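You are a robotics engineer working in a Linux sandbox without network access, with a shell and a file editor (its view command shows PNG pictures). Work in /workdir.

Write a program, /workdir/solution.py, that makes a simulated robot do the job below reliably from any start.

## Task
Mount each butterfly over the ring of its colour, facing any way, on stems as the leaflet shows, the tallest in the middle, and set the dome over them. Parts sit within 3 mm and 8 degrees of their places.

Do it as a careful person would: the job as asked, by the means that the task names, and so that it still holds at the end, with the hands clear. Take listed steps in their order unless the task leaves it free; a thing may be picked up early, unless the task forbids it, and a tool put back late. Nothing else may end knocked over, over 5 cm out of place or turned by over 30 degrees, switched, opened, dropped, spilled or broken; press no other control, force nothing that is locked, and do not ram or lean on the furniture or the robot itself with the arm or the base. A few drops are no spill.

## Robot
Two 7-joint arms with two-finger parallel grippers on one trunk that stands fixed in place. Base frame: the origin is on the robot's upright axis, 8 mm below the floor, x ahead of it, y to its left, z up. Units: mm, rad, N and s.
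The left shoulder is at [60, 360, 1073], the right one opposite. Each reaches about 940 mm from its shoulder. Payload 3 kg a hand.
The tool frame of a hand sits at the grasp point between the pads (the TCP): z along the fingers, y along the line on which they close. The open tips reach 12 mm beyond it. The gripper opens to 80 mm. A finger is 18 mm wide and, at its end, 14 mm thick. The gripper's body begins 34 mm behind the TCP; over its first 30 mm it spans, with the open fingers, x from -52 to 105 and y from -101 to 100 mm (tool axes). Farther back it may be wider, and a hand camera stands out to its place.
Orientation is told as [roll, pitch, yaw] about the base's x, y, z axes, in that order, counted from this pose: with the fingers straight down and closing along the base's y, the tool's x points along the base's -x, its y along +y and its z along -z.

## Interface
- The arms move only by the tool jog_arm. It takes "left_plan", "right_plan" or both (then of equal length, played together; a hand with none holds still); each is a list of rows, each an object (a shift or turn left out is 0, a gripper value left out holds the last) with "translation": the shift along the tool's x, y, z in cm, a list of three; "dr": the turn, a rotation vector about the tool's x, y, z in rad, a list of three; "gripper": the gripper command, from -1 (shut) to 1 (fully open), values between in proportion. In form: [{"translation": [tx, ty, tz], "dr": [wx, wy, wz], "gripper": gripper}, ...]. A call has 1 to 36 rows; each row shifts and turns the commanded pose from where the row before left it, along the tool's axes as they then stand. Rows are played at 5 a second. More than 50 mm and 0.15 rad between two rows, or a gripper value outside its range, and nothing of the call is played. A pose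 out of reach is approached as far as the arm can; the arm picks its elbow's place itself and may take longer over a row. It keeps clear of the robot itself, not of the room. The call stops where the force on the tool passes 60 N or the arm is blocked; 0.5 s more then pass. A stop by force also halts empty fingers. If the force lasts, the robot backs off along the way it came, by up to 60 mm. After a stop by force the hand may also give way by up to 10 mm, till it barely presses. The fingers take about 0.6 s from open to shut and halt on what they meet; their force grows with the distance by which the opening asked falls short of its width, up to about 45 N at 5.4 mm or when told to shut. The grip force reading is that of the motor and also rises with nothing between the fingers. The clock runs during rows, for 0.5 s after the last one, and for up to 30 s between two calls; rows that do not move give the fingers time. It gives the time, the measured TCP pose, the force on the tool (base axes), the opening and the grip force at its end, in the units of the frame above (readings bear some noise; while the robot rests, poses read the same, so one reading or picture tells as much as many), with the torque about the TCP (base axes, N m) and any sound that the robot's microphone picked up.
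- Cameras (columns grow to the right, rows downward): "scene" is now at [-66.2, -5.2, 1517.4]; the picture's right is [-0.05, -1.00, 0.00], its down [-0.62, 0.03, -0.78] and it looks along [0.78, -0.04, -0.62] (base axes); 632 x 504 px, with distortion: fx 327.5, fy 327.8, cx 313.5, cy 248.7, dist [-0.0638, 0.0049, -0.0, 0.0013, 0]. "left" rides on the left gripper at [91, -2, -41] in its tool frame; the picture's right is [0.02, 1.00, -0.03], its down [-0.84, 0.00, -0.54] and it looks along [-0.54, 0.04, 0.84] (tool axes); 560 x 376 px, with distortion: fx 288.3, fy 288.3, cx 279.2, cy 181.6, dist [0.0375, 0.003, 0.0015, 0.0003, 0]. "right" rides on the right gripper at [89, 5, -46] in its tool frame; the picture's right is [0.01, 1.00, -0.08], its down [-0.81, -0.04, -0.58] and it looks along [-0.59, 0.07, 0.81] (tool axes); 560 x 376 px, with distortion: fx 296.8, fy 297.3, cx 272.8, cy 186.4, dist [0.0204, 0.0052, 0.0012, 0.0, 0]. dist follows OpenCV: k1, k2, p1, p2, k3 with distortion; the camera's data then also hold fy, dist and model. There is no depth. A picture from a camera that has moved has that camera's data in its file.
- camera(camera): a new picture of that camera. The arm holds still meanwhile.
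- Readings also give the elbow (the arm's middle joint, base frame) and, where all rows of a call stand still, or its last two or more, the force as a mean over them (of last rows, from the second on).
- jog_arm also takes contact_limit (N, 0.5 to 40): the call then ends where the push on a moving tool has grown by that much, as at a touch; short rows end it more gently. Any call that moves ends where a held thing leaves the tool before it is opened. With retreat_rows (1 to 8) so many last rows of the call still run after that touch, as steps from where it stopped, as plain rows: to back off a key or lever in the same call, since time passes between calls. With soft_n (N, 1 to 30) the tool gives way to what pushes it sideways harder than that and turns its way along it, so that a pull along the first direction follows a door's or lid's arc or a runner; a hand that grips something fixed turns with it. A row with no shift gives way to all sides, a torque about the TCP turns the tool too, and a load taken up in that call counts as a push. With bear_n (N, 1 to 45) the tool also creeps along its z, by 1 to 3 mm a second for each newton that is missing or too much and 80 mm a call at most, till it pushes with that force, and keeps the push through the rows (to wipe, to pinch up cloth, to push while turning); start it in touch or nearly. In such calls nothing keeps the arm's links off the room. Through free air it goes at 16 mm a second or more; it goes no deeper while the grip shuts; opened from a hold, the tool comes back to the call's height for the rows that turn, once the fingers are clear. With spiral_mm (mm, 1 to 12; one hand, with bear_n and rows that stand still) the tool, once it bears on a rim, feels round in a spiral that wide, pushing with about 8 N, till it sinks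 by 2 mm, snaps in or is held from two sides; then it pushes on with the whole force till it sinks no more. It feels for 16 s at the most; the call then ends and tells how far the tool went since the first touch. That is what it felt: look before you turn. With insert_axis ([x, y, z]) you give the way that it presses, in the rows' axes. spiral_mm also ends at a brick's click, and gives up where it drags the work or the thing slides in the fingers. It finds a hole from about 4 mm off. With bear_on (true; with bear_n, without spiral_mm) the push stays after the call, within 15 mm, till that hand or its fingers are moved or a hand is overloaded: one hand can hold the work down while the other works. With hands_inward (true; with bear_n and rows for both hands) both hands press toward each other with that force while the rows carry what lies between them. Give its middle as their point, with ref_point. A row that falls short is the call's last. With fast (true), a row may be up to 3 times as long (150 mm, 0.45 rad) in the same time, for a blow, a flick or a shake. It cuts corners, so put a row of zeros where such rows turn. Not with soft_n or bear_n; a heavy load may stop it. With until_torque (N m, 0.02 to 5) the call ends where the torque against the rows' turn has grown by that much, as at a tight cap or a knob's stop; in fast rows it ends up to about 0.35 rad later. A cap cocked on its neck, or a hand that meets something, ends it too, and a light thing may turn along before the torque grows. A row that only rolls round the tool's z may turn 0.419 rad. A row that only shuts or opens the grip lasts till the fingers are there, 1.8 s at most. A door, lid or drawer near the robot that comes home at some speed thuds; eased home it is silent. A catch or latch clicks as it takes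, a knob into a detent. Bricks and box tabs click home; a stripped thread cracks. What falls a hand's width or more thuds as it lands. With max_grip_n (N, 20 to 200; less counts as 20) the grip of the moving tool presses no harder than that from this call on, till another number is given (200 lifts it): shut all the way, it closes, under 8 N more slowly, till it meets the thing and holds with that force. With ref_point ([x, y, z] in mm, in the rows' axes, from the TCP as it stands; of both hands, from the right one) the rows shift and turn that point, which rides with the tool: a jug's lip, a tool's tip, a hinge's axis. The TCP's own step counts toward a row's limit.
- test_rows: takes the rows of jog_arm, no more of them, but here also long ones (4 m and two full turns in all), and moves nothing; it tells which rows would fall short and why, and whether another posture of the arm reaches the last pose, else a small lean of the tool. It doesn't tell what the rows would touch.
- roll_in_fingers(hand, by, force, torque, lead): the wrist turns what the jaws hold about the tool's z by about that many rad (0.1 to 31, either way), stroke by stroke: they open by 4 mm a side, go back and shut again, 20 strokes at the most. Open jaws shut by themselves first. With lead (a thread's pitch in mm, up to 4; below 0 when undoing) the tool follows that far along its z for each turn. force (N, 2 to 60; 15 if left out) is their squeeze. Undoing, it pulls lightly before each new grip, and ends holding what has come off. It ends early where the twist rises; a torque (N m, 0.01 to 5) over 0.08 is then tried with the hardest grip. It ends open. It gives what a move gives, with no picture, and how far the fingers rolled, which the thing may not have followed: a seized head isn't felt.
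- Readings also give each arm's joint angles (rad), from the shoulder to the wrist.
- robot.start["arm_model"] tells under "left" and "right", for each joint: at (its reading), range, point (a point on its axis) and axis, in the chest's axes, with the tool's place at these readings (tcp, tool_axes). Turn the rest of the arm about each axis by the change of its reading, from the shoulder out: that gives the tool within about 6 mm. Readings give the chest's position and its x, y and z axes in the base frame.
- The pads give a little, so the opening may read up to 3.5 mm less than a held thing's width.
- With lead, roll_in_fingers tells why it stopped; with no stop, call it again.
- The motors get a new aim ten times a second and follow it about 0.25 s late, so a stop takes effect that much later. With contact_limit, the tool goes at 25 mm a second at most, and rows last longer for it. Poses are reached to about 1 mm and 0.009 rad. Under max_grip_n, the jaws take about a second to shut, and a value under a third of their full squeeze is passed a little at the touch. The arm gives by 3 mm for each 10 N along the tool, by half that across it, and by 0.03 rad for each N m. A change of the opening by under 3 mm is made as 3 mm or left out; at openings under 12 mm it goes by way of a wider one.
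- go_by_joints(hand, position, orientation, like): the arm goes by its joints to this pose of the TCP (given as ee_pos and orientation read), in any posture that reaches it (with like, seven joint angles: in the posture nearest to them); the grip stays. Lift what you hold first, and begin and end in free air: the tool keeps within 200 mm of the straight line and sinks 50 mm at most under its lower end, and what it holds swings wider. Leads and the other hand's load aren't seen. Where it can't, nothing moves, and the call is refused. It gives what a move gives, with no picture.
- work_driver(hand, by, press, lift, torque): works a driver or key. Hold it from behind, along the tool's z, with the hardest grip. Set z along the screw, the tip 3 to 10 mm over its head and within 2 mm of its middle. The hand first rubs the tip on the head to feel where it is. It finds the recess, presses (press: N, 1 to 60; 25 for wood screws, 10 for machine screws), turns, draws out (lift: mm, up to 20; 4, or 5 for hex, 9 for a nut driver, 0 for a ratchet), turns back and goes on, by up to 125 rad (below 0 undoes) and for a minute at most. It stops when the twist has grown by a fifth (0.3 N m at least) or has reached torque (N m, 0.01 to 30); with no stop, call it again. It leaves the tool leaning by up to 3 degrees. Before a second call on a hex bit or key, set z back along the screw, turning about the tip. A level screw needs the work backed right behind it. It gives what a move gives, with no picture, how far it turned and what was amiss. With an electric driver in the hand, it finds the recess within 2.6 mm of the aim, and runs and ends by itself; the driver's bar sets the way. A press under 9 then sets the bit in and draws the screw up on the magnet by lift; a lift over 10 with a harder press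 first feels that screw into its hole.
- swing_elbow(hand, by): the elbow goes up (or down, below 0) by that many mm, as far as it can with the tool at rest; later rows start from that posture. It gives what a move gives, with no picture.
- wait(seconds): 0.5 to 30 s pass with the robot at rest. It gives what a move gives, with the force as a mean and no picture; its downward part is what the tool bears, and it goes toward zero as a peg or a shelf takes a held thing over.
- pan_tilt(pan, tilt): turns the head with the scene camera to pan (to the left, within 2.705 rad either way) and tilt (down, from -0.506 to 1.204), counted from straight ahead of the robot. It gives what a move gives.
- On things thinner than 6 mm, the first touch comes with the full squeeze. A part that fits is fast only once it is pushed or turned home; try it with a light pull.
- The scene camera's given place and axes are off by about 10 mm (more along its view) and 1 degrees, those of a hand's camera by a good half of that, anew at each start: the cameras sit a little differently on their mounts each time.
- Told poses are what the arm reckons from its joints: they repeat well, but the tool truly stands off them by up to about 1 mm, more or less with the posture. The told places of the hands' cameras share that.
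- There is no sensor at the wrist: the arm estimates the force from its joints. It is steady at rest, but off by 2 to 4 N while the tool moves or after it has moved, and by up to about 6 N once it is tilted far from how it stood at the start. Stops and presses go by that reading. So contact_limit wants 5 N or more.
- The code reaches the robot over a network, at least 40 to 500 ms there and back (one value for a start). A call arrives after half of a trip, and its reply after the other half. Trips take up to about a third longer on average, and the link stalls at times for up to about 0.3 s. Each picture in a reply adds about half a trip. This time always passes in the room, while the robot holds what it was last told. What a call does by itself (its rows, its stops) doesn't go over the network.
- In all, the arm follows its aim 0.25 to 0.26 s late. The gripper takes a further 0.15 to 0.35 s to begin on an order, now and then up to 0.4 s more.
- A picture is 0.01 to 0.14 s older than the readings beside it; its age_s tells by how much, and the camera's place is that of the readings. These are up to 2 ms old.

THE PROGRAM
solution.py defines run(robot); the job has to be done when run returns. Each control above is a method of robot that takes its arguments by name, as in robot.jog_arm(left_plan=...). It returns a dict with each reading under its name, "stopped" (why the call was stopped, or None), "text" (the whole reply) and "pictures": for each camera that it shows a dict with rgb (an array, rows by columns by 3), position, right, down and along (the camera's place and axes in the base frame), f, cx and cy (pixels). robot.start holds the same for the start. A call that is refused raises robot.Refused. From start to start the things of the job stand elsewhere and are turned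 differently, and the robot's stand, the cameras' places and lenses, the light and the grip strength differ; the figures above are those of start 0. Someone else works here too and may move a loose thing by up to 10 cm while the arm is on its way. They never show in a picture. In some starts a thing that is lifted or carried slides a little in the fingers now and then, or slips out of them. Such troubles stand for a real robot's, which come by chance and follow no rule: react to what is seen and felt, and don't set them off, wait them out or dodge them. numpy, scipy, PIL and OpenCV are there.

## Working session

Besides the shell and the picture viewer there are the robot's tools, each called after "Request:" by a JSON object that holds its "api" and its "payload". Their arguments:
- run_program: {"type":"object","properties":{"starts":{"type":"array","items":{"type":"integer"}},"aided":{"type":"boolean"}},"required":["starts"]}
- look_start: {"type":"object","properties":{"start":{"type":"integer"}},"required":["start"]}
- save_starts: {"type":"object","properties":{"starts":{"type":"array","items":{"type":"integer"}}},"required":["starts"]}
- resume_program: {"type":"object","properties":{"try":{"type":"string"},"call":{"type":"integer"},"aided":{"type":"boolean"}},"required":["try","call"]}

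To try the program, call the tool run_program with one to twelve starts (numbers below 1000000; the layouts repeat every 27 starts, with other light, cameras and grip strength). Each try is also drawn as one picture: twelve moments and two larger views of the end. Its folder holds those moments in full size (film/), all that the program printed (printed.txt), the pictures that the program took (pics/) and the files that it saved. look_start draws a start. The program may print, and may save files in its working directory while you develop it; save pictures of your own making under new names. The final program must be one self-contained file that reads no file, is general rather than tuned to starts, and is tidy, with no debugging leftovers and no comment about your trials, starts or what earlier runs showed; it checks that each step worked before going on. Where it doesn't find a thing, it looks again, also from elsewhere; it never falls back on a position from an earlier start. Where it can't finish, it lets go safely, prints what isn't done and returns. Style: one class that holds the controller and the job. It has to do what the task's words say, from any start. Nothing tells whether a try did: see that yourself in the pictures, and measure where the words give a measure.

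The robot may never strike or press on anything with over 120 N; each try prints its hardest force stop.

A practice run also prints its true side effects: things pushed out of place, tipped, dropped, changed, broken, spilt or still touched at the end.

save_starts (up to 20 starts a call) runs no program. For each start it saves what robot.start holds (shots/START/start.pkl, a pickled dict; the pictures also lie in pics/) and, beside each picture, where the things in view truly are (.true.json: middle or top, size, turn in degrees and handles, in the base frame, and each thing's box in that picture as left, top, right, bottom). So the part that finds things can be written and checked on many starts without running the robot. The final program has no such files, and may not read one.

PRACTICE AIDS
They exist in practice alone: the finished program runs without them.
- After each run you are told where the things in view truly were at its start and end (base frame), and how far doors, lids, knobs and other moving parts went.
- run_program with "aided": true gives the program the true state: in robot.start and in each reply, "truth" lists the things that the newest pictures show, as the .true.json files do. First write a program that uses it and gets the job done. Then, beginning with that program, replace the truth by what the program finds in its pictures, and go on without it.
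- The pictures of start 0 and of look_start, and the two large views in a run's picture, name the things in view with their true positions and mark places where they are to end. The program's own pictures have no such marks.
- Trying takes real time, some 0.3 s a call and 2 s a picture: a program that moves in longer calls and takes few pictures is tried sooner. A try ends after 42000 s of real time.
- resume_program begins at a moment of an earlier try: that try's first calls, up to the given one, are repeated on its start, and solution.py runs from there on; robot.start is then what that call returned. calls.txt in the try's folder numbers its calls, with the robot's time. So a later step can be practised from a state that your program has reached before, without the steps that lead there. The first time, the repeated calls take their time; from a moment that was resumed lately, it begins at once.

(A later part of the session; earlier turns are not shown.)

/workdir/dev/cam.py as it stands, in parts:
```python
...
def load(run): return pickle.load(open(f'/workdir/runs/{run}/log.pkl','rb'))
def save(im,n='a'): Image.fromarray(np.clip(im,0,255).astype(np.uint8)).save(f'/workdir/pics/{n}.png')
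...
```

Request:
{"api": "run_program", "payload": {"starts": [300,301,302,303,304,305,306,307,308,309,310,311]}}

```text
start 300: the program ran to its end; ended at 447 s after 267 calls; force stops 0; side effects: none; picture: runs/040_start300/film.png
truly, at the start (base frame, mm): tall brass stem middle [799.0, -265.0, 876.0], turned -97.0 degrees; enamel butterfly middle [653.0, -208.0, 851.0], turned -102.0 degrees; medium brass stem middle [784.0, -393.0, 864.0], turned 83.0 degrees; enamel butterfly middle [733.0, -177.0, 851.0], turned -84.0 degrees; short brass stem middle [640.0, 143.0, 838.0], turned 136.0 degrees; enamel butterfly middle [663.0, -128.0, 851.0], turned -105.0 degrees; medium brass stem middle [769.0, -157.0, 862.0], turned -179.0 degrees; enamel butterfly middle [634.0, -368.0, 851.0], turned -93.0 degrees; short brass stem middle [732.0, -401.0, 850.0], turned -6.0 degrees; enamel butterfly middle [714.0, -337.0, 851.0], turned -112.0 degrees; medium brass stem middle [794.0, -308.0, 864.0], turned -65.0 degrees; enamel butterfly middle [644.0, -288.0, 851.0], turned -84.0 degrees; short brass stem middle [781.0, -208.0, 850.0], turned -152.0 degrees; enamel butterfly middle [724.0, -257.0, 851.0], turned -87.0 degrees; display dome middle [756.0, 275.0, 905.0], turned -158.0 degrees; butterfly plinth middle [751.0, 15.0, 843.0], turned -97.0 degrees
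truly, at the end (base frame, mm): tall brass stem middle [751.0, 15.0, 884.0], turned -76.0 degrees; enamel butterfly middle [751.0, 14.0, 929.0], turned -179.0 degrees; medium brass stem middle [798.0, 35.0, 872.0], turned 111.0 degrees; enamel butterfly middle [745.0, -36.0, 906.0], turned -110.0 degrees; enamel butterfly middle [791.0, -14.0, 882.0], turned -101.0 degrees; medium brass stem middle [745.0, -36.0, 872.0], turned -149.0 degrees; enamel butterfly middle [798.0, 35.0, 906.0], turned -130.0 degrees; short brass stem middle [704.0, -5.0, 860.0], turned -16.0 degrees; enamel butterfly middle [758.0, 65.0, 882.0], turned -31.0 degrees; medium brass stem middle [710.0, 46.0, 872.0], turned -73.0 degrees; enamel butterfly middle [710.0, 46.0, 906.0], turned -160.0 degrees; short brass stem middle [791.0, -15.0, 860.0], turned -163.0 degrees; enamel butterfly middle [703.0, -5.0, 882.0], turned -160.0 degrees; display dome middle [750.0, 15.0, 918.0], turned -179.0 degrees
truly, parts that move: curling wand switch turns from 0 (shut) to 50 (open) degrees: -0 at the start, -0 to -0 on the way, -0 at the end; roller drawer slides from 0 (shut) to 240 (open) mm: 0 at the start, 0 to 0 on the way, 0 at the end; wide middle drawer slides from 0 (shut) to 240 (open) mm: 0 at the start, 0 to 0 on the way, 0 at the end
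The display is complete.

start 301: the program ran to its end; ended at 499 s after 275 calls; force stops 0; side effects: none; picture: runs/040_start301/film.png
truly, at the start (base frame, mm): tall brass stem middle [822.0, -240.0, 878.0], turned -104.0 degrees; enamel butterfly middle [674.0, -72.0, 853.0], turned -95.0 degrees; medium brass stem middle [823.0, -112.0, 866.0], turned 62.0 degrees; enamel butterfly middle [672.0, -231.0, 853.0], turned -95.0 degrees; short brass stem middle [623.0, -115.0, 841.0], turned -28.0 degrees; enamel butterfly middle [674.0, 8.0, 853.0], turned -98.0 degrees; medium brass stem middle [800.0, -69.0, 864.0], turned 107.0 degrees; enamel butterfly middle [748.0, -112.0, 853.0], turned -80.0 degrees; short brass stem middle [860.0, -140.0, 841.0], turned 36.0 degrees; enamel butterfly middle [673.0, -151.0, 853.0], turned -84.0 degrees; medium brass stem middle [822.0, -155.0, 866.0], turned -61.0 degrees; enamel butterfly middle [747.0, -192.0, 853.0], turned -105.0 degrees; short brass stem middle [625.0, 119.0, 841.0], turned 36.0 degrees; enamel butterfly middle [749.0, -33.0, 853.0], turned -77.0 degrees; display dome middle [717.0, 413.0, 906.0], turned 16.0 degrees; butterfly plinth middle [745.0, 157.0, 845.0], turned -90.0 degrees
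truly, at the end (base frame, mm): tall brass stem middle [745.0, 157.0, 885.0], turned -43.0 degrees; enamel butterfly middle [746.0, 157.0, 931.0], turned -10.0 degrees; medium brass stem middle [703.0, 183.0, 874.0], turned 82.0 degrees; enamel butterfly middle [746.0, 107.0, 907.0], turned -160.0 degrees; enamel butterfly middle [789.0, 132.0, 884.0], turned -30.0 degrees; medium brass stem middle [790.0, 182.0, 874.0], turned 152.0 degrees; enamel butterfly middle [790.0, 182.0, 907.0], turned 9.0 degrees; enamel butterfly middle [747.0, 208.0, 884.0], turned -30.0 degrees; medium brass stem middle [746.0, 107.0, 874.0], turned -71.0 degrees; enamel butterfly middle [703.0, 184.0, 907.0], turned -130.0 degrees; enamel butterfly middle [702.0, 133.0, 884.0], turned 30.0 degrees; display dome middle [745.0, 158.0, 920.0], turned -4.0 degrees
truly, parts that move: curling wand switch turns from 0 (shut) to 50 (open) degrees: -0 at the start, -0 to -0 on the way, -0 at the end; roller drawer slides from 0 (shut) to 240 (open) mm: 0 at the start, 0 to 0 on the way, 0 at the end; wide middle drawer slides from 0 (shut) to 240 (open) mm: 0 at the start, 0 to 0 on the way, 0 at the end
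The display is complete.

start 302: the program ran to its end; ended at 698 s after 318 calls; force stops 0; side effects: none; picture: runs/040_start302/film.png
truly, at the start (base frame, mm): tall brass stem middle [823.0, -185.0, 871.0], turned -75.0 degrees; enamel butterfly middle [742.0, -213.0, 847.0], turned -92.0 degrees; medium brass stem middle [771.0, -347.0, 857.0], turned -82.0 degrees; enamel butterfly middle [662.0, -236.0, 847.0], turned -95.0 degrees; short brass stem middle [852.0, -191.0, 846.0], turned 113.0 degrees; enamel butterfly middle [646.0, -313.0, 847.0], turned -98.0 degrees; medium brass stem middle [815.0, -226.0, 859.0], turned -41.0 degrees; enamel butterfly middle [758.0, -136.0, 847.0], turned -89.0 degrees; short brass stem middle [758.0, -402.0, 834.0], turned -50.0 degrees; enamel butterfly middle [678.0, -159.0, 847.0], turned -108.0 degrees; medium brass stem middle [806.0, -268.0, 859.0], turned 123.0 degrees; enamel butterfly middle [726.0, -290.0, 847.0], turned -117.0 degrees; short brass stem middle [845.0, -274.0, 834.0], turned -123.0 degrees; enamel butterfly middle [693.0, -82.0, 847.0], turned -110.0 degrees; display dome middle [881.0, 344.0, 899.0], turned 24.0 degrees; butterfly plinth middle [791.0, 50.0, 839.0], turned -102.0 degrees
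truly, at the end (base frame, mm): tall brass stem middle [791.0, 50.0, 878.0], turned -54.0 degrees; enamel butterfly middle [791.0, 50.0, 923.0], turned -120.0 degrees; medium brass stem middle [781.0, 0.0, 867.0], turned -52.0 degrees; enamel butterfly middle [781.0, 1.0, 900.0], turned -141.0 degrees; enamel butterfly middle [829.0, 16.0, 877.0], turned 170.0 degrees; enamel butterfly middle [839.0, 65.0, 900.0], turned 19.0 degrees; enamel butterfly middle [801.0, 99.0, 877.0], turned -100.0 degrees; medium brass stem middle [838.0, 65.0, 867.0], turned 113.0 degrees; enamel butterfly middle [754.0, 84.0, 900.0], turned 180.0 degrees; enamel butterfly middle [744.0, 34.0, 877.0], turned 20.0 degrees; display dome middle [790.0, 50.0, 913.0], turned 5.0 degrees
truly, parts that move: curling wand switch turns from 0 (shut) to 50 (open) degrees: -0 at the start, -0 to -0 on the way, -0 at the end; roller drawer slides from 0 (shut) to 240 (open) mm: 0 at the start, 0 to 0 on the way, 0 at the end
Trouble: the short part isn't where it was seen
The display is complete.

start 303: the program ran to its end; ended at 850 s after 374 calls; force stops 0; side effects: none; picture: runs/040_start303/film.png
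truly, at the start (base frame, mm): tall brass stem middle [730.0, -88.0, 864.0], turned -40.0 degrees; enamel butterfly middle [683.0, -134.0, 842.0], turned -84.0 degrees; medium brass stem middle [735.0, 12.0, 853.0], turned 63.0 degrees; enamel butterfly middle [679.0, -209.0, 842.0], turned -108.0 degrees; short brass stem middle [727.0, -263.0, 841.0], turned 66.0 degrees; enamel butterfly middle [605.0, -243.0, 842.0], turned -85.0 degrees; medium brass stem middle [737.0, -125.0, 853.0], turned 7.0 degrees; enamel butterfly middle [610.0, -167.0, 842.0], turned -87.0 degrees; short brass stem middle [797.0, -205.0, 830.0], turned -22.0 degrees; enamel butterfly middle [688.0, -58.0, 842.0], turned -82.0 degrees; medium brass stem middle [730.0, -158.0, 853.0], turned 22.0 degrees; enamel butterfly middle [619.0, -15.0, 842.0], turned -103.0 degrees; short brass stem middle [773.0, -338.0, 830.0], turned -167.0 degrees; enamel butterfly middle [614.0, -91.0, 842.0], turned -99.0 degrees; display dome middle [741.0, 396.0, 893.0], turned -166.0 degrees; butterfly plinth middle [694.0, 123.0, 834.0], turned -94.0 degrees
truly, at the end (base frame, mm): tall brass stem middle [694.0, 123.0, 873.0], turned -19.0 degrees; enamel butterfly middle [694.0, 124.0, 916.0], turned -30.0 degrees; medium brass stem middle [738.0, 145.0, 862.0], turned 73.0 degrees; enamel butterfly middle [692.0, 76.0, 894.0], turned 140.0 degrees; enamel butterfly middle [734.0, 98.0, 872.0], turned -100.0 degrees; medium brass stem middle [692.0, 76.0, 862.0], turned -24.0 degrees; enamel butterfly middle [738.0, 145.0, 894.0], turned -20.0 degrees; short brass stem middle [697.0, 172.0, 851.0], turned 28.0 degrees; enamel butterfly middle [697.0, 172.0, 872.0], turned 90.0 degrees; medium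 brass stem middle [654.0, 150.0, 862.0], turned 31.0 degrees; enamel butterfly middle [654.0, 150.0, 894.0], turned -30.0 degrees; enamel butterfly middle [651.0, 102.0, 872.0], turned -180.0 degrees; display dome middle [693.0, 124.0, 906.0], turned 172.0 degrees
truly, parts that move: curling wand switch turns from 0 (shut) to 50 (open) degrees: -0 at the start, -0 to -0 on the way, -0 at the end; roller drawer slides from 0 (shut) to 240 (open) mm: 0 at the start, 0 to 0 on the way, 0 at the end
Trouble: the orange butterfly isn't plainly seen in its place
Trouble: the butterfly part isn't where it was seen
Trouble: the butterfly part isn't where it was seen
Trouble: the butterfly part left the fingers
The display is complete.

start 304: the program ran to its end; ended at 510 s after 263 calls; force stops 0; side effects: none; picture: runs/040_start304/film.png
truly, at the start (base frame, mm): tall brass stem middle [788.0, 139.0, 865.0], turned -128.0 degrees; enamel butterfly middle [647.0, 200.0, 844.0], turned -82.0 degrees; medium brass stem middle [788.0, 328.0, 854.0], turned -164.0 degrees; enamel butterfly middle [709.0, 252.0, 844.0], turned -64.0 degrees; short brass stem middle [852.0, 13.0, 832.0], turned 35.0 degrees; enamel butterfly middle [631.0, 274.0, 844.0], turned -85.0 degrees; medium brass stem middle [796.0, 194.0, 856.0], turned 138.0 degrees; enamel butterfly middle [726.0, 178.0, 844.0], turned -67.0 degrees; short brass stem middle [822.0, 74.0, 845.0], turned 162.0 degrees; enamel butterfly middle [664.0, 125.0, 844.0], turned -71.0 degrees; medium brass stem middle [762.0, 223.0, 854.0], turned -161.0 degrees; enamel butterfly middle [681.0, 51.0, 844.0], turned -74.0 degrees; short brass stem middle [547.0, 414.0, 832.0], turned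 172.0 degrees; enamel butterfly middle [742.0, 103.0, 844.0], turned -91.0 degrees; display dome middle [595.0, 704.0, 895.0], turned 135.0 degrees; butterfly plinth middle [665.0, 430.0, 836.0], turned -77.0 degrees
truly, at the end (base frame, mm): tall brass stem middle [666.0, 429.0, 875.0], turned -97.0 degrees; enamel butterfly middle [666.0, 429.0, 918.0], turned 30.0 degrees; medium brass stem middle [676.0, 382.0, 864.0], turned -163.0 degrees; enamel butterfly middle [676.0, 383.0, 896.0], turned -19.0 degrees; enamel butterfly middle [711.0, 415.0, 874.0], turned -19.0 degrees; enamel butterfly middle [701.0, 462.0, 896.0], turned 41.0 degrees; short brass stem middle [655.0, 478.0, 852.0], turned 113.0 degrees; enamel butterfly middle [655.0, 478.0, 874.0], turned 100.0 degrees; medium brass stem middle [701.0, 462.0, 864.0], turned -140.0 degrees; enamel butterfly middle [620.0, 444.0, 896.0], turned 0.0 degrees; enamel butterfly middle [630.0, 397.0, 874.0], turned 41.0 degrees; display dome middle [665.0, 430.0, 908.0], turned 115.0 degrees
truly, parts that move: curling wand switch turns from 0 (shut) to 50 (open) degrees: -0 at the start, -0 to -0 on the way, -0 at the end; roller drawer slides from 0 (shut) to 240 (open) mm: 0 at the start, 0 to 0 on the way, 0 at the end; hair dryer switch turns from 0 (shut) to 50 (open) degrees: -0 at the start, -0 to -0 on the way, -0 at the end; wide middle drawer slides from 0 (shut) to 240 (open) mm: 0 at the start, 0 to 0 on the way, 0 at the end
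The display is complete.

start 305: the program ran to its end; ended at 848 s after 372 calls; force stops 0; side effects: none; picture: runs/040_start305/film.png
truly, at the start (base frame, mm): tall brass stem middle [738.0, -159.0, 869.0], turned -93.0 degrees; enamel butterfly middle [663.0, -156.0, 844.0], turned -83.0 degrees; medium brass stem middle [709.0, -279.0, 855.0], turned -82.0 degrees; enamel butterfly middle [589.0, -112.0, 844.0], turned -98.0 degrees; short brass stem middle [532.0, -209.0, 832.0], turned 96.0 degrees; enamel butterfly middle [594.0, -31.0, 844.0], turned -101.0 degrees; medium brass stem middle [741.0, -116.0, 857.0], turned -93.0 degrees; enamel butterfly middle [667.0, -76.0, 844.0], turned -80.0 degrees; short brass stem middle [547.0, -172.0, 843.0], turned -176.0 degrees; enamel butterfly middle [658.0, -236.0, 844.0], turned -108.0 degrees; medium brass stem middle [736.0, -202.0, 857.0], turned -93.0 degrees; enamel butterfly middle [581.0, -272.0, 844.0], turned -90.0 degrees; short brass stem middle [687.0, -299.0, 843.0], turned -158.0 degrees; enamel butterfly middle [585.0, -192.0, 844.0], turned -86.0 degrees; display dome middle [648.0, 406.0, 898.0], turned -83.0 degrees; butterfly plinth middle [673.0, 117.0, 836.0], turned -93.0 degrees
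truly, at the end (base frame, mm): tall brass stem middle [674.0, 116.0, 877.0], turned -74.0 degrees; enamel butterfly middle [674.0, 116.0, 923.0], turned -36.0 degrees; medium brass stem middle [631.0, 144.0, 865.0], turned 17.0 degrees; enamel butterfly middle [671.0, 65.0, 899.0], turned -37.0 degrees; enamel butterfly middle [717.0, 88.0, 876.0], turned -26.0 degrees; medium brass stem middle [671.0, 65.0, 865.0], turned -125.0 degrees; enamel butterfly middle [719.0, 140.0, 899.0], turned 12.0 degrees; enamel butterfly middle [677.0, 167.0, 876.0], turned -126.0 degrees; medium brass stem middle [719.0, 139.0, 865.0], turned -78.0 degrees; enamel butterfly middle [631.0, 144.0, 899.0], turned -17.0 degrees; short brass stem middle [629.0, 93.0, 853.0], turned -168.0 degrees; enamel butterfly middle [629.0, 93.0, 876.0], turned 19.0 degrees; display dome middle [674.0, 116.0, 912.0], turned -112.0 degrees
truly, parts that move: curling wand switch turns from 0 (shut) to 50 (open) degrees: -0 at the start, -0 to -0 on the way, -0 at the end; roller drawer slides from 0 (shut) to 240 (open) mm: 0 at the start, 0 to 0 on the way, 0 at the end; wide middle drawer slides from 0 (shut) to 240 (open) mm: 0 at the start, 0 to 0 on the way, 0 at the end
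Trouble: the medium part left the fingers
Trouble: the medium part left the fingers
Trouble: the medium part left the fingers
Trouble: the fingers can't get down to the medium part
The display is complete.

start 306: the program ran to its end; ended at 555 s after 279 calls; force stops 0; side effects: none; picture: runs/040_start306/film.png
truly, at the start (base frame, mm): tall brass stem middle [752.0, -147.0, 882.0], turned -32.0 degrees; enamel butterfly middle [612.0, -192.0, 859.0], turned -92.0 degrees; medium brass stem middle [728.0, -321.0, 870.0], turned 46.0 degrees; enamel butterfly middle [693.0, -163.0, 859.0], turned -89.0 degrees; short brass stem middle [580.0, -84.0, 846.0], turned -85.0 degrees; enamel butterfly middle [681.0, -244.0, 859.0], turned -113.0 degrees; medium brass stem middle [769.0, -174.0, 872.0], turned 45.0 degrees; enamel butterfly middle [600.0, -272.0, 859.0], turned -92.0 degrees; short brass stem middle [801.0, -264.0, 846.0], turned -79.0 degrees; enamel butterfly middle [705.0, -83.0, 859.0], turned -87.0 degrees; medium brass stem middle [752.0, -11.0, 870.0], turned 37.0 degrees; enamel butterfly middle [624.0, -111.0, 859.0], turned -105.0 degrees; short brass stem middle [737.0, -212.0, 858.0], turned 8.0 degrees; enamel butterfly middle [636.0, -31.0, 859.0], turned -112.0 degrees; display dome middle [769.0, 396.0, 913.0], turned -145.0 degrees; butterfly plinth middle [730.0, 110.0, 850.0], turned -99.0 degrees
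truly, at the end (base frame, mm): tall brass stem middle [730.0, 111.0, 891.0], turned -22.0 degrees; enamel butterfly middle [730.0, 110.0, 938.0], turned -20.0 degrees; medium brass stem middle [722.0, 60.0, 880.0], turned 77.0 degrees; enamel butterfly middle [722.0, 59.0, 914.0], turned -120.0 degrees; enamel butterfly middle [770.0, 77.0, 890.0], turned -110.0 degrees; medium brass stem middle [689.0, 143.0, 880.0], turned -6.0 degrees; enamel butterfly middle [778.0, 129.0, 914.0], turned -30.0 degrees; short brass stem middle [737.0, 162.0, 868.0], turned -50.0 degrees; enamel butterfly middle [736.0, 162.0, 890.0], turned 80.0 degrees; medium brass stem middle [777.0, 129.0, 880.0], turned 47.0 degrees; enamel butterfly middle [689.0, 143.0, 914.0], turned -150.0 degrees; enamel butterfly middle [682.0, 92.0, 890.0], turned -160.0 degrees; display dome middle [728.0, 110.0, 927.0], turned -165.0 degrees
truly, parts that move: curling wand switch turns from 0 (shut) to 50 (open) degrees: -0 at the start, -0 to -0 on the way, -0 at the end; roller drawer slides from 0 (shut) to 240 (open) mm: 42.4 at the start, 42.4 to 42.4 on the way, 42.4 at the end; hair dryer switch turns from 0 (shut) to 50 (open) degrees: -0 at the start, -0 to -0 on the way, -0 at the end; wide middle drawer slides from 0 (shut) to 240 (open) mm: 0 at the start, 0 to 0 on the way, 0 at the end
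The display is complete.

start 307: the program ran to its end; ended at 442 s after 263 calls; force stops 0; side effects: none; picture: runs/040_start307/film.png
truly, at the start (base frame, mm): tall brass stem middle [771.0, 295.0, 877.0], turned -101.0 degrees; enamel butterfly middle [777.0, 70.0, 854.0], turned -90.0 degrees; medium brass stem middle [862.0, 41.0, 867.0], turned 60.0 degrees; enamel butterfly middle [674.0, 171.0, 854.0], turned -81.0 degrees; short brass stem middle [627.0, 156.0, 842.0], turned -119.0 degrees; enamel butterfly middle [712.0, 13.0, 854.0], turned -92.0 degrees; medium brass stem middle [832.0, 168.0, 867.0], turned -40.0 degrees; enamel butterfly middle [758.0, 149.0, 854.0], turned -66.0 degrees; short brass stem middle [798.0, 217.0, 854.0], turned -74.0 degrees; enamel butterfly middle [693.0, 92.0, 854.0], turned -70.0 degrees; medium brass stem middle [842.0, 126.0, 867.0], turned -46.0 degrees; enamel butterfly middle [655.0, 250.0, 854.0], turned -85.0 degrees; short brass stem middle [802.0, 177.0, 854.0], turned -67.0 degrees; enamel butterfly middle [739.0, 228.0, 854.0], turned -58.0 degrees; display dome middle [673.0, 744.0, 905.0], turned -76.0 degrees; butterfly plinth middle [689.0, 415.0, 846.0], turned -76.0 degrees
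truly, at the end (base frame, mm): tall brass stem middle [689.0, 415.0, 887.0], turned -91.0 degrees; enamel butterfly middle [689.0, 416.0, 933.0], turned 20.0 degrees; medium brass stem middle [639.0, 430.0, 875.0], turned 30.0 degrees; enamel butterfly middle [701.0, 365.0, 910.0], turned -20.0 degrees; short brass stem middle [738.0, 401.0, 863.0], turned -129.0 degrees; enamel butterfly middle [738.0, 401.0, 886.0], turned -20.0 degrees; medium brass stem middle [726.0, 451.0, 875.0], turned -9.0 degrees; enamel butterfly middle [726.0, 451.0, 910.0], turned 40.0 degrees; short brass stem middle [677.0, 465.0, 863.0], turned -104.0 degrees; enamel butterfly middle [677.0, 466.0, 886.0], turned 100.0 degrees; medium brass stem middle [701.0, 365.0, 875.0], turned -26.0 degrees; enamel butterfly middle [640.0, 430.0, 910.0], turned -11.0 degrees; enamel butterfly middle [652.0, 380.0, 886.0], turned 41.0 degrees; display dome middle [688.0, 416.0, 922.0], turned -96.0 degrees
truly, parts that move: curling wand switch turns from 0 (shut) to 50 (open) degrees: -0 at the start, -0 to -0 on the way, -0 at the end; roller drawer slides from 0 (shut) to 240 (open) mm: 0 at the start, 0 to 0 on the way, 0 at the end
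The display is complete.

start 308: the program ran to its end; ended at 588 s after 302 calls; force stops 0; side effects: none; picture: runs/040_start308/film.png
truly, at the start (base frame, mm): tall brass stem middle [718.0, 12.0, 878.0], turned -10.0 degrees; enamel butterfly middle [699.0, -138.0, 855.0], turned -86.0 degrees; medium brass stem middle [761.0, -276.0, 868.0], turned -96.0 degrees; enamel butterfly middle [635.0, -9.0, 855.0], turned -100.0 degrees; short brass stem middle [779.0, -102.0, 857.0], turned 133.0 degrees; enamel butterfly middle [707.0, -58.0, 855.0], turned -83.0 degrees; medium brass stem middle [775.0, -145.0, 868.0], turned -163.0 degrees; enamel butterfly middle [618.0, -171.0, 855.0], turned -95.0 degrees; short brass stem middle [594.0, -8.0, 855.0], turned -164.0 degrees; enamel butterfly middle [690.0, -220.0, 855.0], turned -111.0 degrees; medium brass stem middle [770.0, -189.0, 868.0], turned -96.0 degrees; enamel butterfly middle [610.0, -252.0, 855.0], turned -93.0 degrees; short brass stem middle [752.0, -96.0, 855.0], turned 29.0 degrees; enamel butterfly middle [627.0, -90.0, 855.0], turned -101.0 degrees; display dome middle [818.0, 420.0, 908.0], turned -173.0 degrees; butterfly plinth middle [722.0, 137.0, 847.0], turned -96.0 degrees
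truly, at the end (base frame, mm): tall brass stem middle [723.0, 137.0, 888.0], turned 0.0 degrees; enamel butterfly middle [723.0, 137.0, 935.0], turned 0.0 degrees; medium brass stem middle [718.0, 85.0, 876.0], turned -64.0 degrees; enamel butterfly middle [719.0, 85.0, 911.0], turned -30.0 degrees; enamel butterfly middle [765.0, 106.0, 887.0], turned -40.0 degrees; medium brass stem middle [682.0, 167.0, 876.0], turned -151.0 degrees; enamel butterfly middle [771.0, 158.0, 911.0], turned 20.0 degrees; enamel butterfly middle [729.0, 189.0, 887.0], turned -101.0 degrees; medium brass stem middle [771.0, 158.0, 876.0], turned -107.0 degrees; enamel butterfly middle [682.0, 167.0, 911.0], turned -41.0 degrees; short brass stem middle [728.0, 189.0, 864.0], turned -12.0 degrees; enamel butterfly middle [675.0, 115.0, 887.0], turned 20.0 degrees; display dome middle [722.0, 137.0, 924.0], turned 157.0 degrees
truly, parts that move: curling wand switch turns from 0 (shut) to 50 (open) degrees: -0 at the start, -0 to -0 on the way, -0 at the end; roller drawer slides from 0 (shut) to 240 (open) mm: 43.2 at the start, 43.2 to 43.2 on the way, 43.2 at the end; hair dryer switch turns from 0 (shut) to 50 (open) degrees: -0 at the start, -0 to -0 on the way, -0 at the end
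Trouble: the medium part left the fingers
The display is complete.

start 309: the program ran to its end; ended at 486 s after 279 calls; force stops 0; side effects: none; picture: runs/040_start309/film.png
truly, at the start (base frame, mm): tall brass stem middle [842.0, 79.0, 880.0], turned -72.0 degrees; enamel butterfly middle [702.0, 50.0, 857.0], turned -71.0 degrees; medium brass stem middle [795.0, 188.0, 867.0], turned 2.0 degrees; enamel butterfly middle [762.0, 105.0, 857.0], turned -92.0 degrees; short brass stem middle [627.0, 113.0, 845.0], turned -86.0 degrees; enamel butterfly middle [723.0, 252.0, 857.0], turned -62.0 degrees; medium brass stem middle [741.0, 298.0, 867.0], turned 168.0 degrees; enamel butterfly middle [743.0, 178.0, 857.0], turned -65.0 degrees; short brass stem middle [866.0, 192.0, 845.0], turned 49.0 degrees; enamel butterfly middle [664.0, 197.0, 857.0], turned -81.0 degrees; medium brass stem middle [822.0, 158.0, 869.0], turned -75.0 degrees; enamel butterfly middle [645.0, 271.0, 857.0], turned -84.0 degrees; short brass stem middle [779.0, 242.0, 856.0], turned -134.0 degrees; enamel butterfly middle [683.0, 123.0, 857.0], turned -73.0 degrees; display dome middle [609.0, 701.0, 907.0], turned 155.0 degrees; butterfly plinth middle [673.0, 426.0, 849.0], turned -75.0 degrees
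truly, at the end (base frame, mm): tall brass stem middle [674.0, 427.0, 887.0], turned -12.0 degrees; enamel butterfly middle [675.0, 427.0, 931.0], turned 30.0 degrees; medium brass stem middle [709.0, 460.0, 876.0], turned 21.0 degrees; enamel butterfly middle [687.0, 380.0, 908.0], turned -20.0 degrees; enamel butterfly middle [721.0, 414.0, 886.0], turned -20.0 degrees; medium brass stem middle [687.0, 380.0, 876.0], turned 138.0 degrees; enamel butterfly middle [708.0, 460.0, 908.0], turned 39.0 degrees; enamel butterfly middle [663.0, 473.0, 886.0], turned 100.0 degrees; enamel butterfly middle [627.0, 439.0, 908.0], turned -10.0 degrees; short brass stem middle [662.0, 473.0, 865.0], turned -24.0 degrees; enamel butterfly middle [640.0, 393.0, 886.0], turned 40.0 degrees; display dome middle [673.0, 426.0, 920.0], turned 134.0 degrees
truly, parts that move: curling wand switch turns from 0 (shut) to 50 (open) degrees: -0 at the start, -0 to -0 on the way, -0 at the end; roller drawer slides from 0 (shut) to 240 (open) mm: 0 at the start, 0 to 0 on the way, 0 at the end
Trouble: the medium part left the fingers
The display is complete.

start 310: the program ran to its end; ended at 546 s after 285 calls; force stops 0; side effects: none; picture: runs/040_start310/film.png
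truly, at the start (base frame, mm): tall brass stem middle [789.0, -137.0, 871.0], turned -32.0 degrees; enamel butterfly middle [632.0, -215.0, 846.0], turned -86.0 degrees; medium brass stem middle [781.0, -311.0, 859.0], turned -93.0 degrees; enamel butterfly middle [629.0, -296.0, 846.0], turned -89.0 degrees; short brass stem middle [812.0, -88.0, 845.0], turned 95.0 degrees; enamel butterfly middle [711.0, -178.0, 846.0], turned -83.0 degrees; medium brass stem middle [785.0, -224.0, 859.0], turned -135.0 degrees; enamel butterfly middle [707.0, -259.0, 846.0], turned -107.0 degrees; short brass stem middle [582.0, -196.0, 833.0], turned -179.0 degrees; enamel butterfly middle [640.0, -52.0, 846.0], turned -101.0 degrees; medium brass stem middle [787.0, -180.0, 859.0], turned -44.0 degrees; enamel butterfly middle [636.0, -133.0, 846.0], turned -99.0 degrees; short brass stem middle [758.0, -103.0, 845.0], turned 114.0 degrees; enamel butterfly middle [715.0, -97.0, 846.0], turned -80.0 degrees; display dome middle [705.0, 348.0, 900.0], turned 47.0 degrees; butterfly plinth middle [719.0, 98.0, 838.0], turned -93.0 degrees
truly, at the end (base frame, mm): tall brass stem middle [719.0, 99.0, 879.0], turned -22.0 degrees; enamel butterfly middle [720.0, 99.0, 925.0], turned -21.0 degrees; medium brass stem middle [717.0, 46.0, 867.0], turned -63.0 degrees; enamel butterfly middle [717.0, 46.0, 902.0], turned 150.0 degrees; enamel butterfly middle [762.0, 71.0, 878.0], turned -100.0 degrees; medium brass stem middle [765.0, 123.0, 867.0], turned -145.0 degrees; enamel butterfly middle [766.0, 123.0, 902.0], turned -130.0 degrees; enamel butterfly middle [721.0, 150.0, 878.0], turned 90.0 degrees; enamel butterfly middle [676.0, 126.0, 902.0], turned -30.0 degrees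; short brass stem middle [721.0, 150.0, 855.0], turned 3.0 degrees; enamel butterfly middle [673.0, 75.0, 878.0], turned -150.0 degrees; display dome middle [718.0, 99.0, 914.0], turned 27.0 degrees
truly, parts that move: curling wand switch turns from 0 (shut) to 50 (open) degrees: -0 at the start, -0 to -0 on the way, -0 at the end; roller drawer slides from 0 (shut) to 240 (open) mm: 38.4 at the start, 38.4 to 38.4 on the way, 38.4 at the end; hair dryer switch turns from 0 (shut) to 50 (open) degrees: -0 at the start, -0 to -0 on the way, -0 at the end; wide middle drawer slides from 0 (shut) to 240 (open) mm: 37.6 at the start, 37.6 to 37.6 on the way, 37.6 at the end
Trouble: the dome part isn't where it was seen
The display is complete.

start 311: the program ran to its end; ended at 467 s after 265 calls; force stops 0; side effects: none; picture: runs/040_start311/film.png
truly, at the start (base frame, mm): tall brass stem middle [809.0, -267.0, 874.0], turned -104.0 degrees; enamel butterfly middle [737.0, -250.0, 849.0], turned -94.0 degrees; medium brass stem middle [753.0, -394.0, 860.0], turned -167.0 degrees; enamel butterfly middle [694.0, -118.0, 849.0], turned -112.0 degrees; short brass stem middle [827.0, -111.0, 849.0], turned -3.0 degrees; enamel butterfly middle [718.0, -327.0, 849.0], turned -118.0 degrees; medium brass stem middle [819.0, -226.0, 862.0], turned -134.0 degrees; enamel butterfly middle [656.0, -271.0, 849.0], turned -97.0 degrees; short brass stem middle [759.0, -440.0, 837.0], turned -86.0 degrees; enamel butterfly middle [756.0, -174.0, 849.0], turned -92.0 degrees; medium brass stem middle [798.0, -308.0, 862.0], turned -72.0 degrees; enamel butterfly middle [675.0, -194.0, 849.0], turned -110.0 degrees; short brass stem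 middle [843.0, -325.0, 837.0], turned -71.0 degrees; enamel butterfly middle [637.0, -347.0, 849.0], turned -100.0 degrees; display dome middle [865.0, 294.0, 902.0], turned -18.0 degrees; butterfly plinth middle [797.0, 9.0, 842.0], turned -104.0 degrees
truly, at the end (base frame, mm): tall brass stem middle [797.0, 9.0, 881.0], turned -84.0 degrees; enamel butterfly middle [797.0, 10.0, 926.0], turned -140.0 degrees; medium brass stem middle [785.0, -39.0, 870.0], turned -147.0 degrees; enamel butterfly middle [785.0, -39.0, 903.0], turned -130.0 degrees; enamel butterfly middle [833.0, -25.0, 880.0], turned -110.0 degrees; medium brass stem middle [846.0, 23.0, 870.0], turned -53.0 degrees; enamel butterfly middle [845.0, 23.0, 903.0], turned -160.0 degrees; enamel butterfly middle [808.0, 57.0, 880.0], turned -130.0 degrees; enamel butterfly middle [762.0, 44.0, 903.0], turned -161.0 degrees; short brass stem middle [833.0, -25.0, 858.0], turned -31.0 degrees; enamel butterfly middle [750.0, -3.0, 880.0], turned -160.0 degrees; display dome middle [798.0, 9.0, 915.0], turned -48.0 degrees
truly, parts that move: curling wand switch turns from 0 (shut) to 50 (open) degrees: -0 at the start, -0 to -0 on the way, -0 at the end; roller drawer slides from 0 (shut) to 240 (open) mm: 43.9 at the start, 43.9 to 43.9 on the way, 43.9 at the end; hair dryer switch turns from 0 (shut) to 50 (open) degrees: -0 at the start, -0 to -0 on the way, -0 at the end; wide middle drawer slides from 0 (shut) to 240 (open) mm: 0 at the start, 0 to 0 on the way, 0 at the end
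The display is complete.
```

```bash
cd /workdir/runs; ls 040_start300 040_start300/film; ls 040_start300/pics | tail -12; python - <<'E'
import glob,json,numpy as np,cv2
from PIL import Image
P={300:(751,15,843),301:(745,157,845),302:(791,50,839),303:(694,123,834),304:(665,430,836),305:(674,116,836),306:(730,110,850),307:(689,415,846),308:(722,137,847),309:(674,427,849),310:(719,98,838),311:(797,9,842)}
tiles=[]
for s,p in P.items():
    F=sorted(glob.glob(f'040_start{s}/pics/*.png'))
    best=None
    for f in F[-12:]:
        try: c=json.load(open(f[:-4]+'.json'))
        except Exception: continue
        d=np.add(p,(0,0,40))-c['position']; z=d@c['along']
        if z<150: continue
        u=c['cx']+c['f']*(d@c['right'])/z; v=c['cy']+c['f']*(d@c['down'])/z
        if 240<np.linalg.norm(d)<420 and abs(u-280)<70 and abs(v-188)<110 and best is None: best=(f,u,v,c['f']*95/z)
    f,u,v,h=best; im=Image.open(f).convert('RGB').crop((int(u-h),int(v-h),int(u+h),int(v+h))).resize((400,400),Image.LANCZOS)
    a=np.array(im); cv2.putText(a,str(s),(5,22),0,.7,(255,255,255),2); tiles.append(a)
Image.fromarray(np.vstack([np.hstack(tiles[i:i+4]) for i in (0,4,8)])).save('/workdir/pics/final_colours.png')
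E
```

```text
040_start300:
calls.txt
film
film.png
pics
printed.txt
solution.py

040_start300/film:
00_0s.png
01_21s.png
02_41s.png
03_82s.png
04_106s.png
05_134s.png
06_162s.png
07_203s.png
08_256s.png
09_317s.png
10_374s.png
11_447s.png
286_left.json
286_left.png
289_left.json
289_left.png
291_left.json
291_left.png
296_left.json
296_left.png
298_left.json
298_left.png
305_left.json
305_left.png
```

View /workdir/pics/final_colours.png

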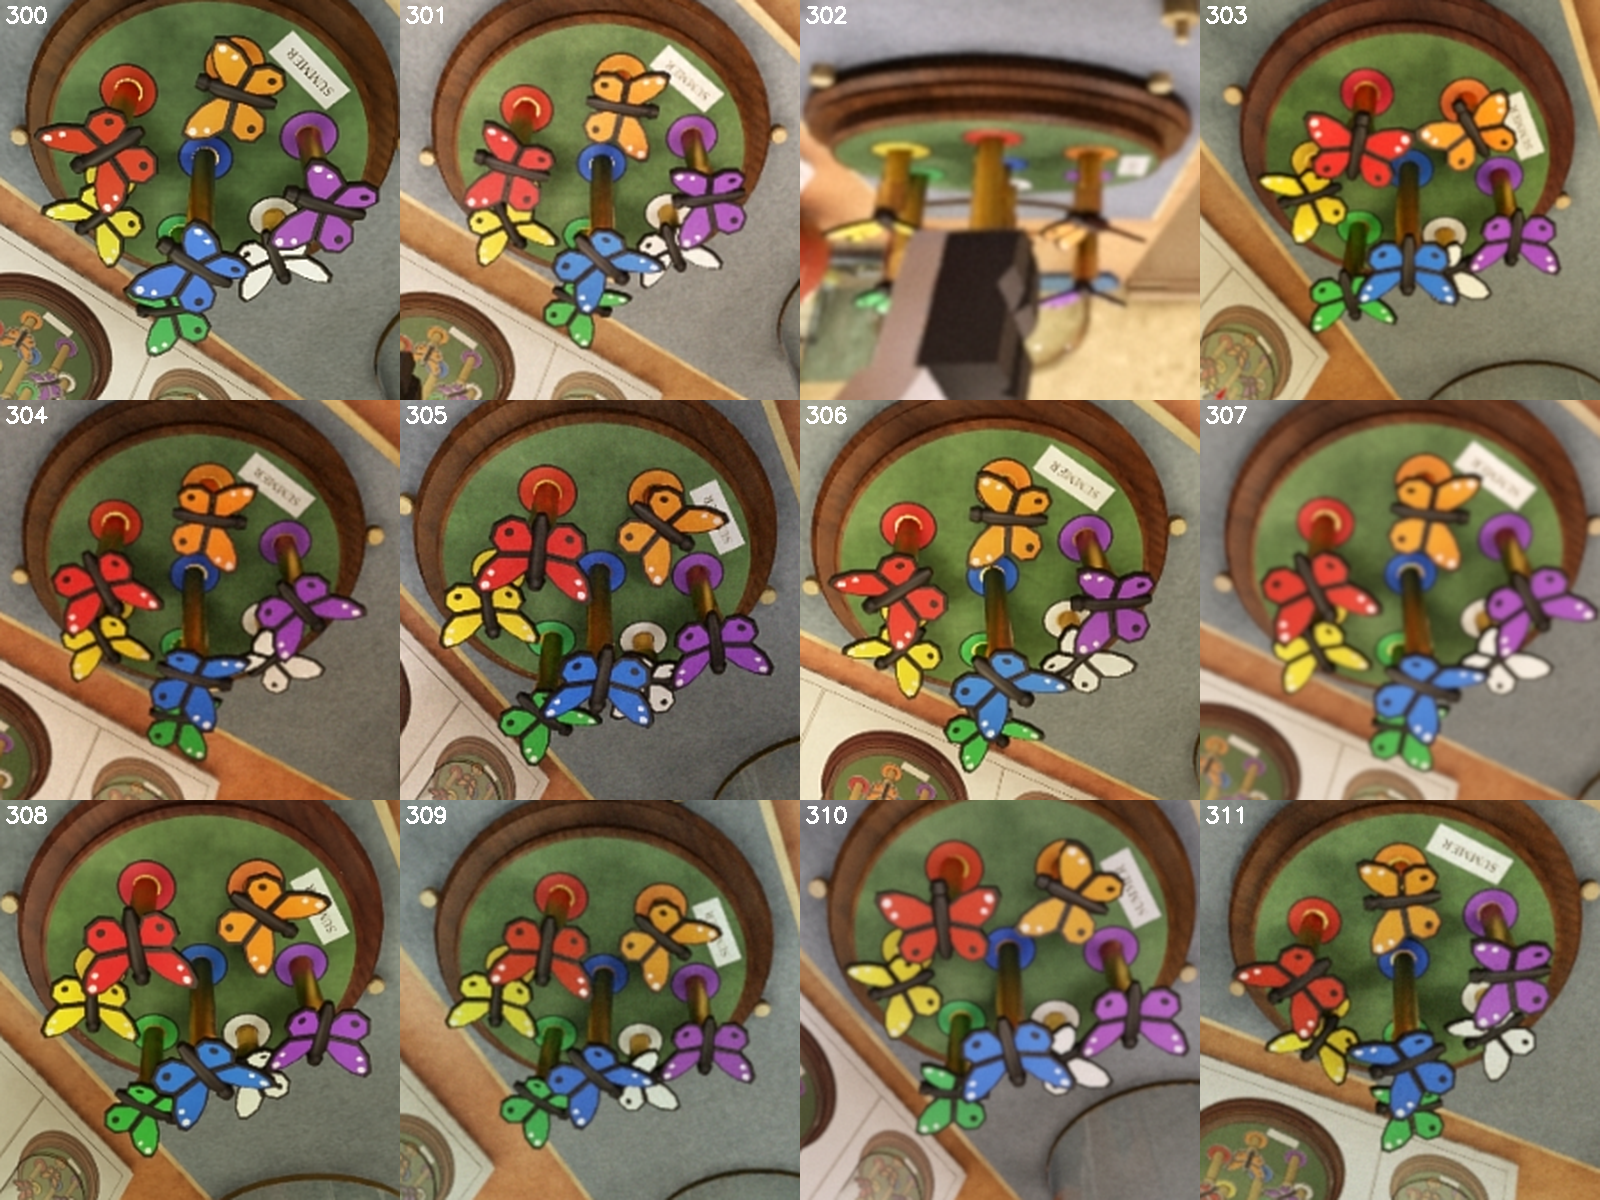

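```bash
cd /workdir/runs; python - <<'E'
import glob,numpy as np
from PIL import Image
F=sorted(glob.glob('040_start302/pics/*.png'))[-7:]
T=[np.array(Image.open(f).convert('RGB')) for f in (F[0],F[1],F[-2],F[-1])]
Image.fromarray(np.vstack([np.hstack(T[:2]),np.hstack(T[2:])])).save('/workdir/pics/final_302.png')
E
```

```text
(no output)
```

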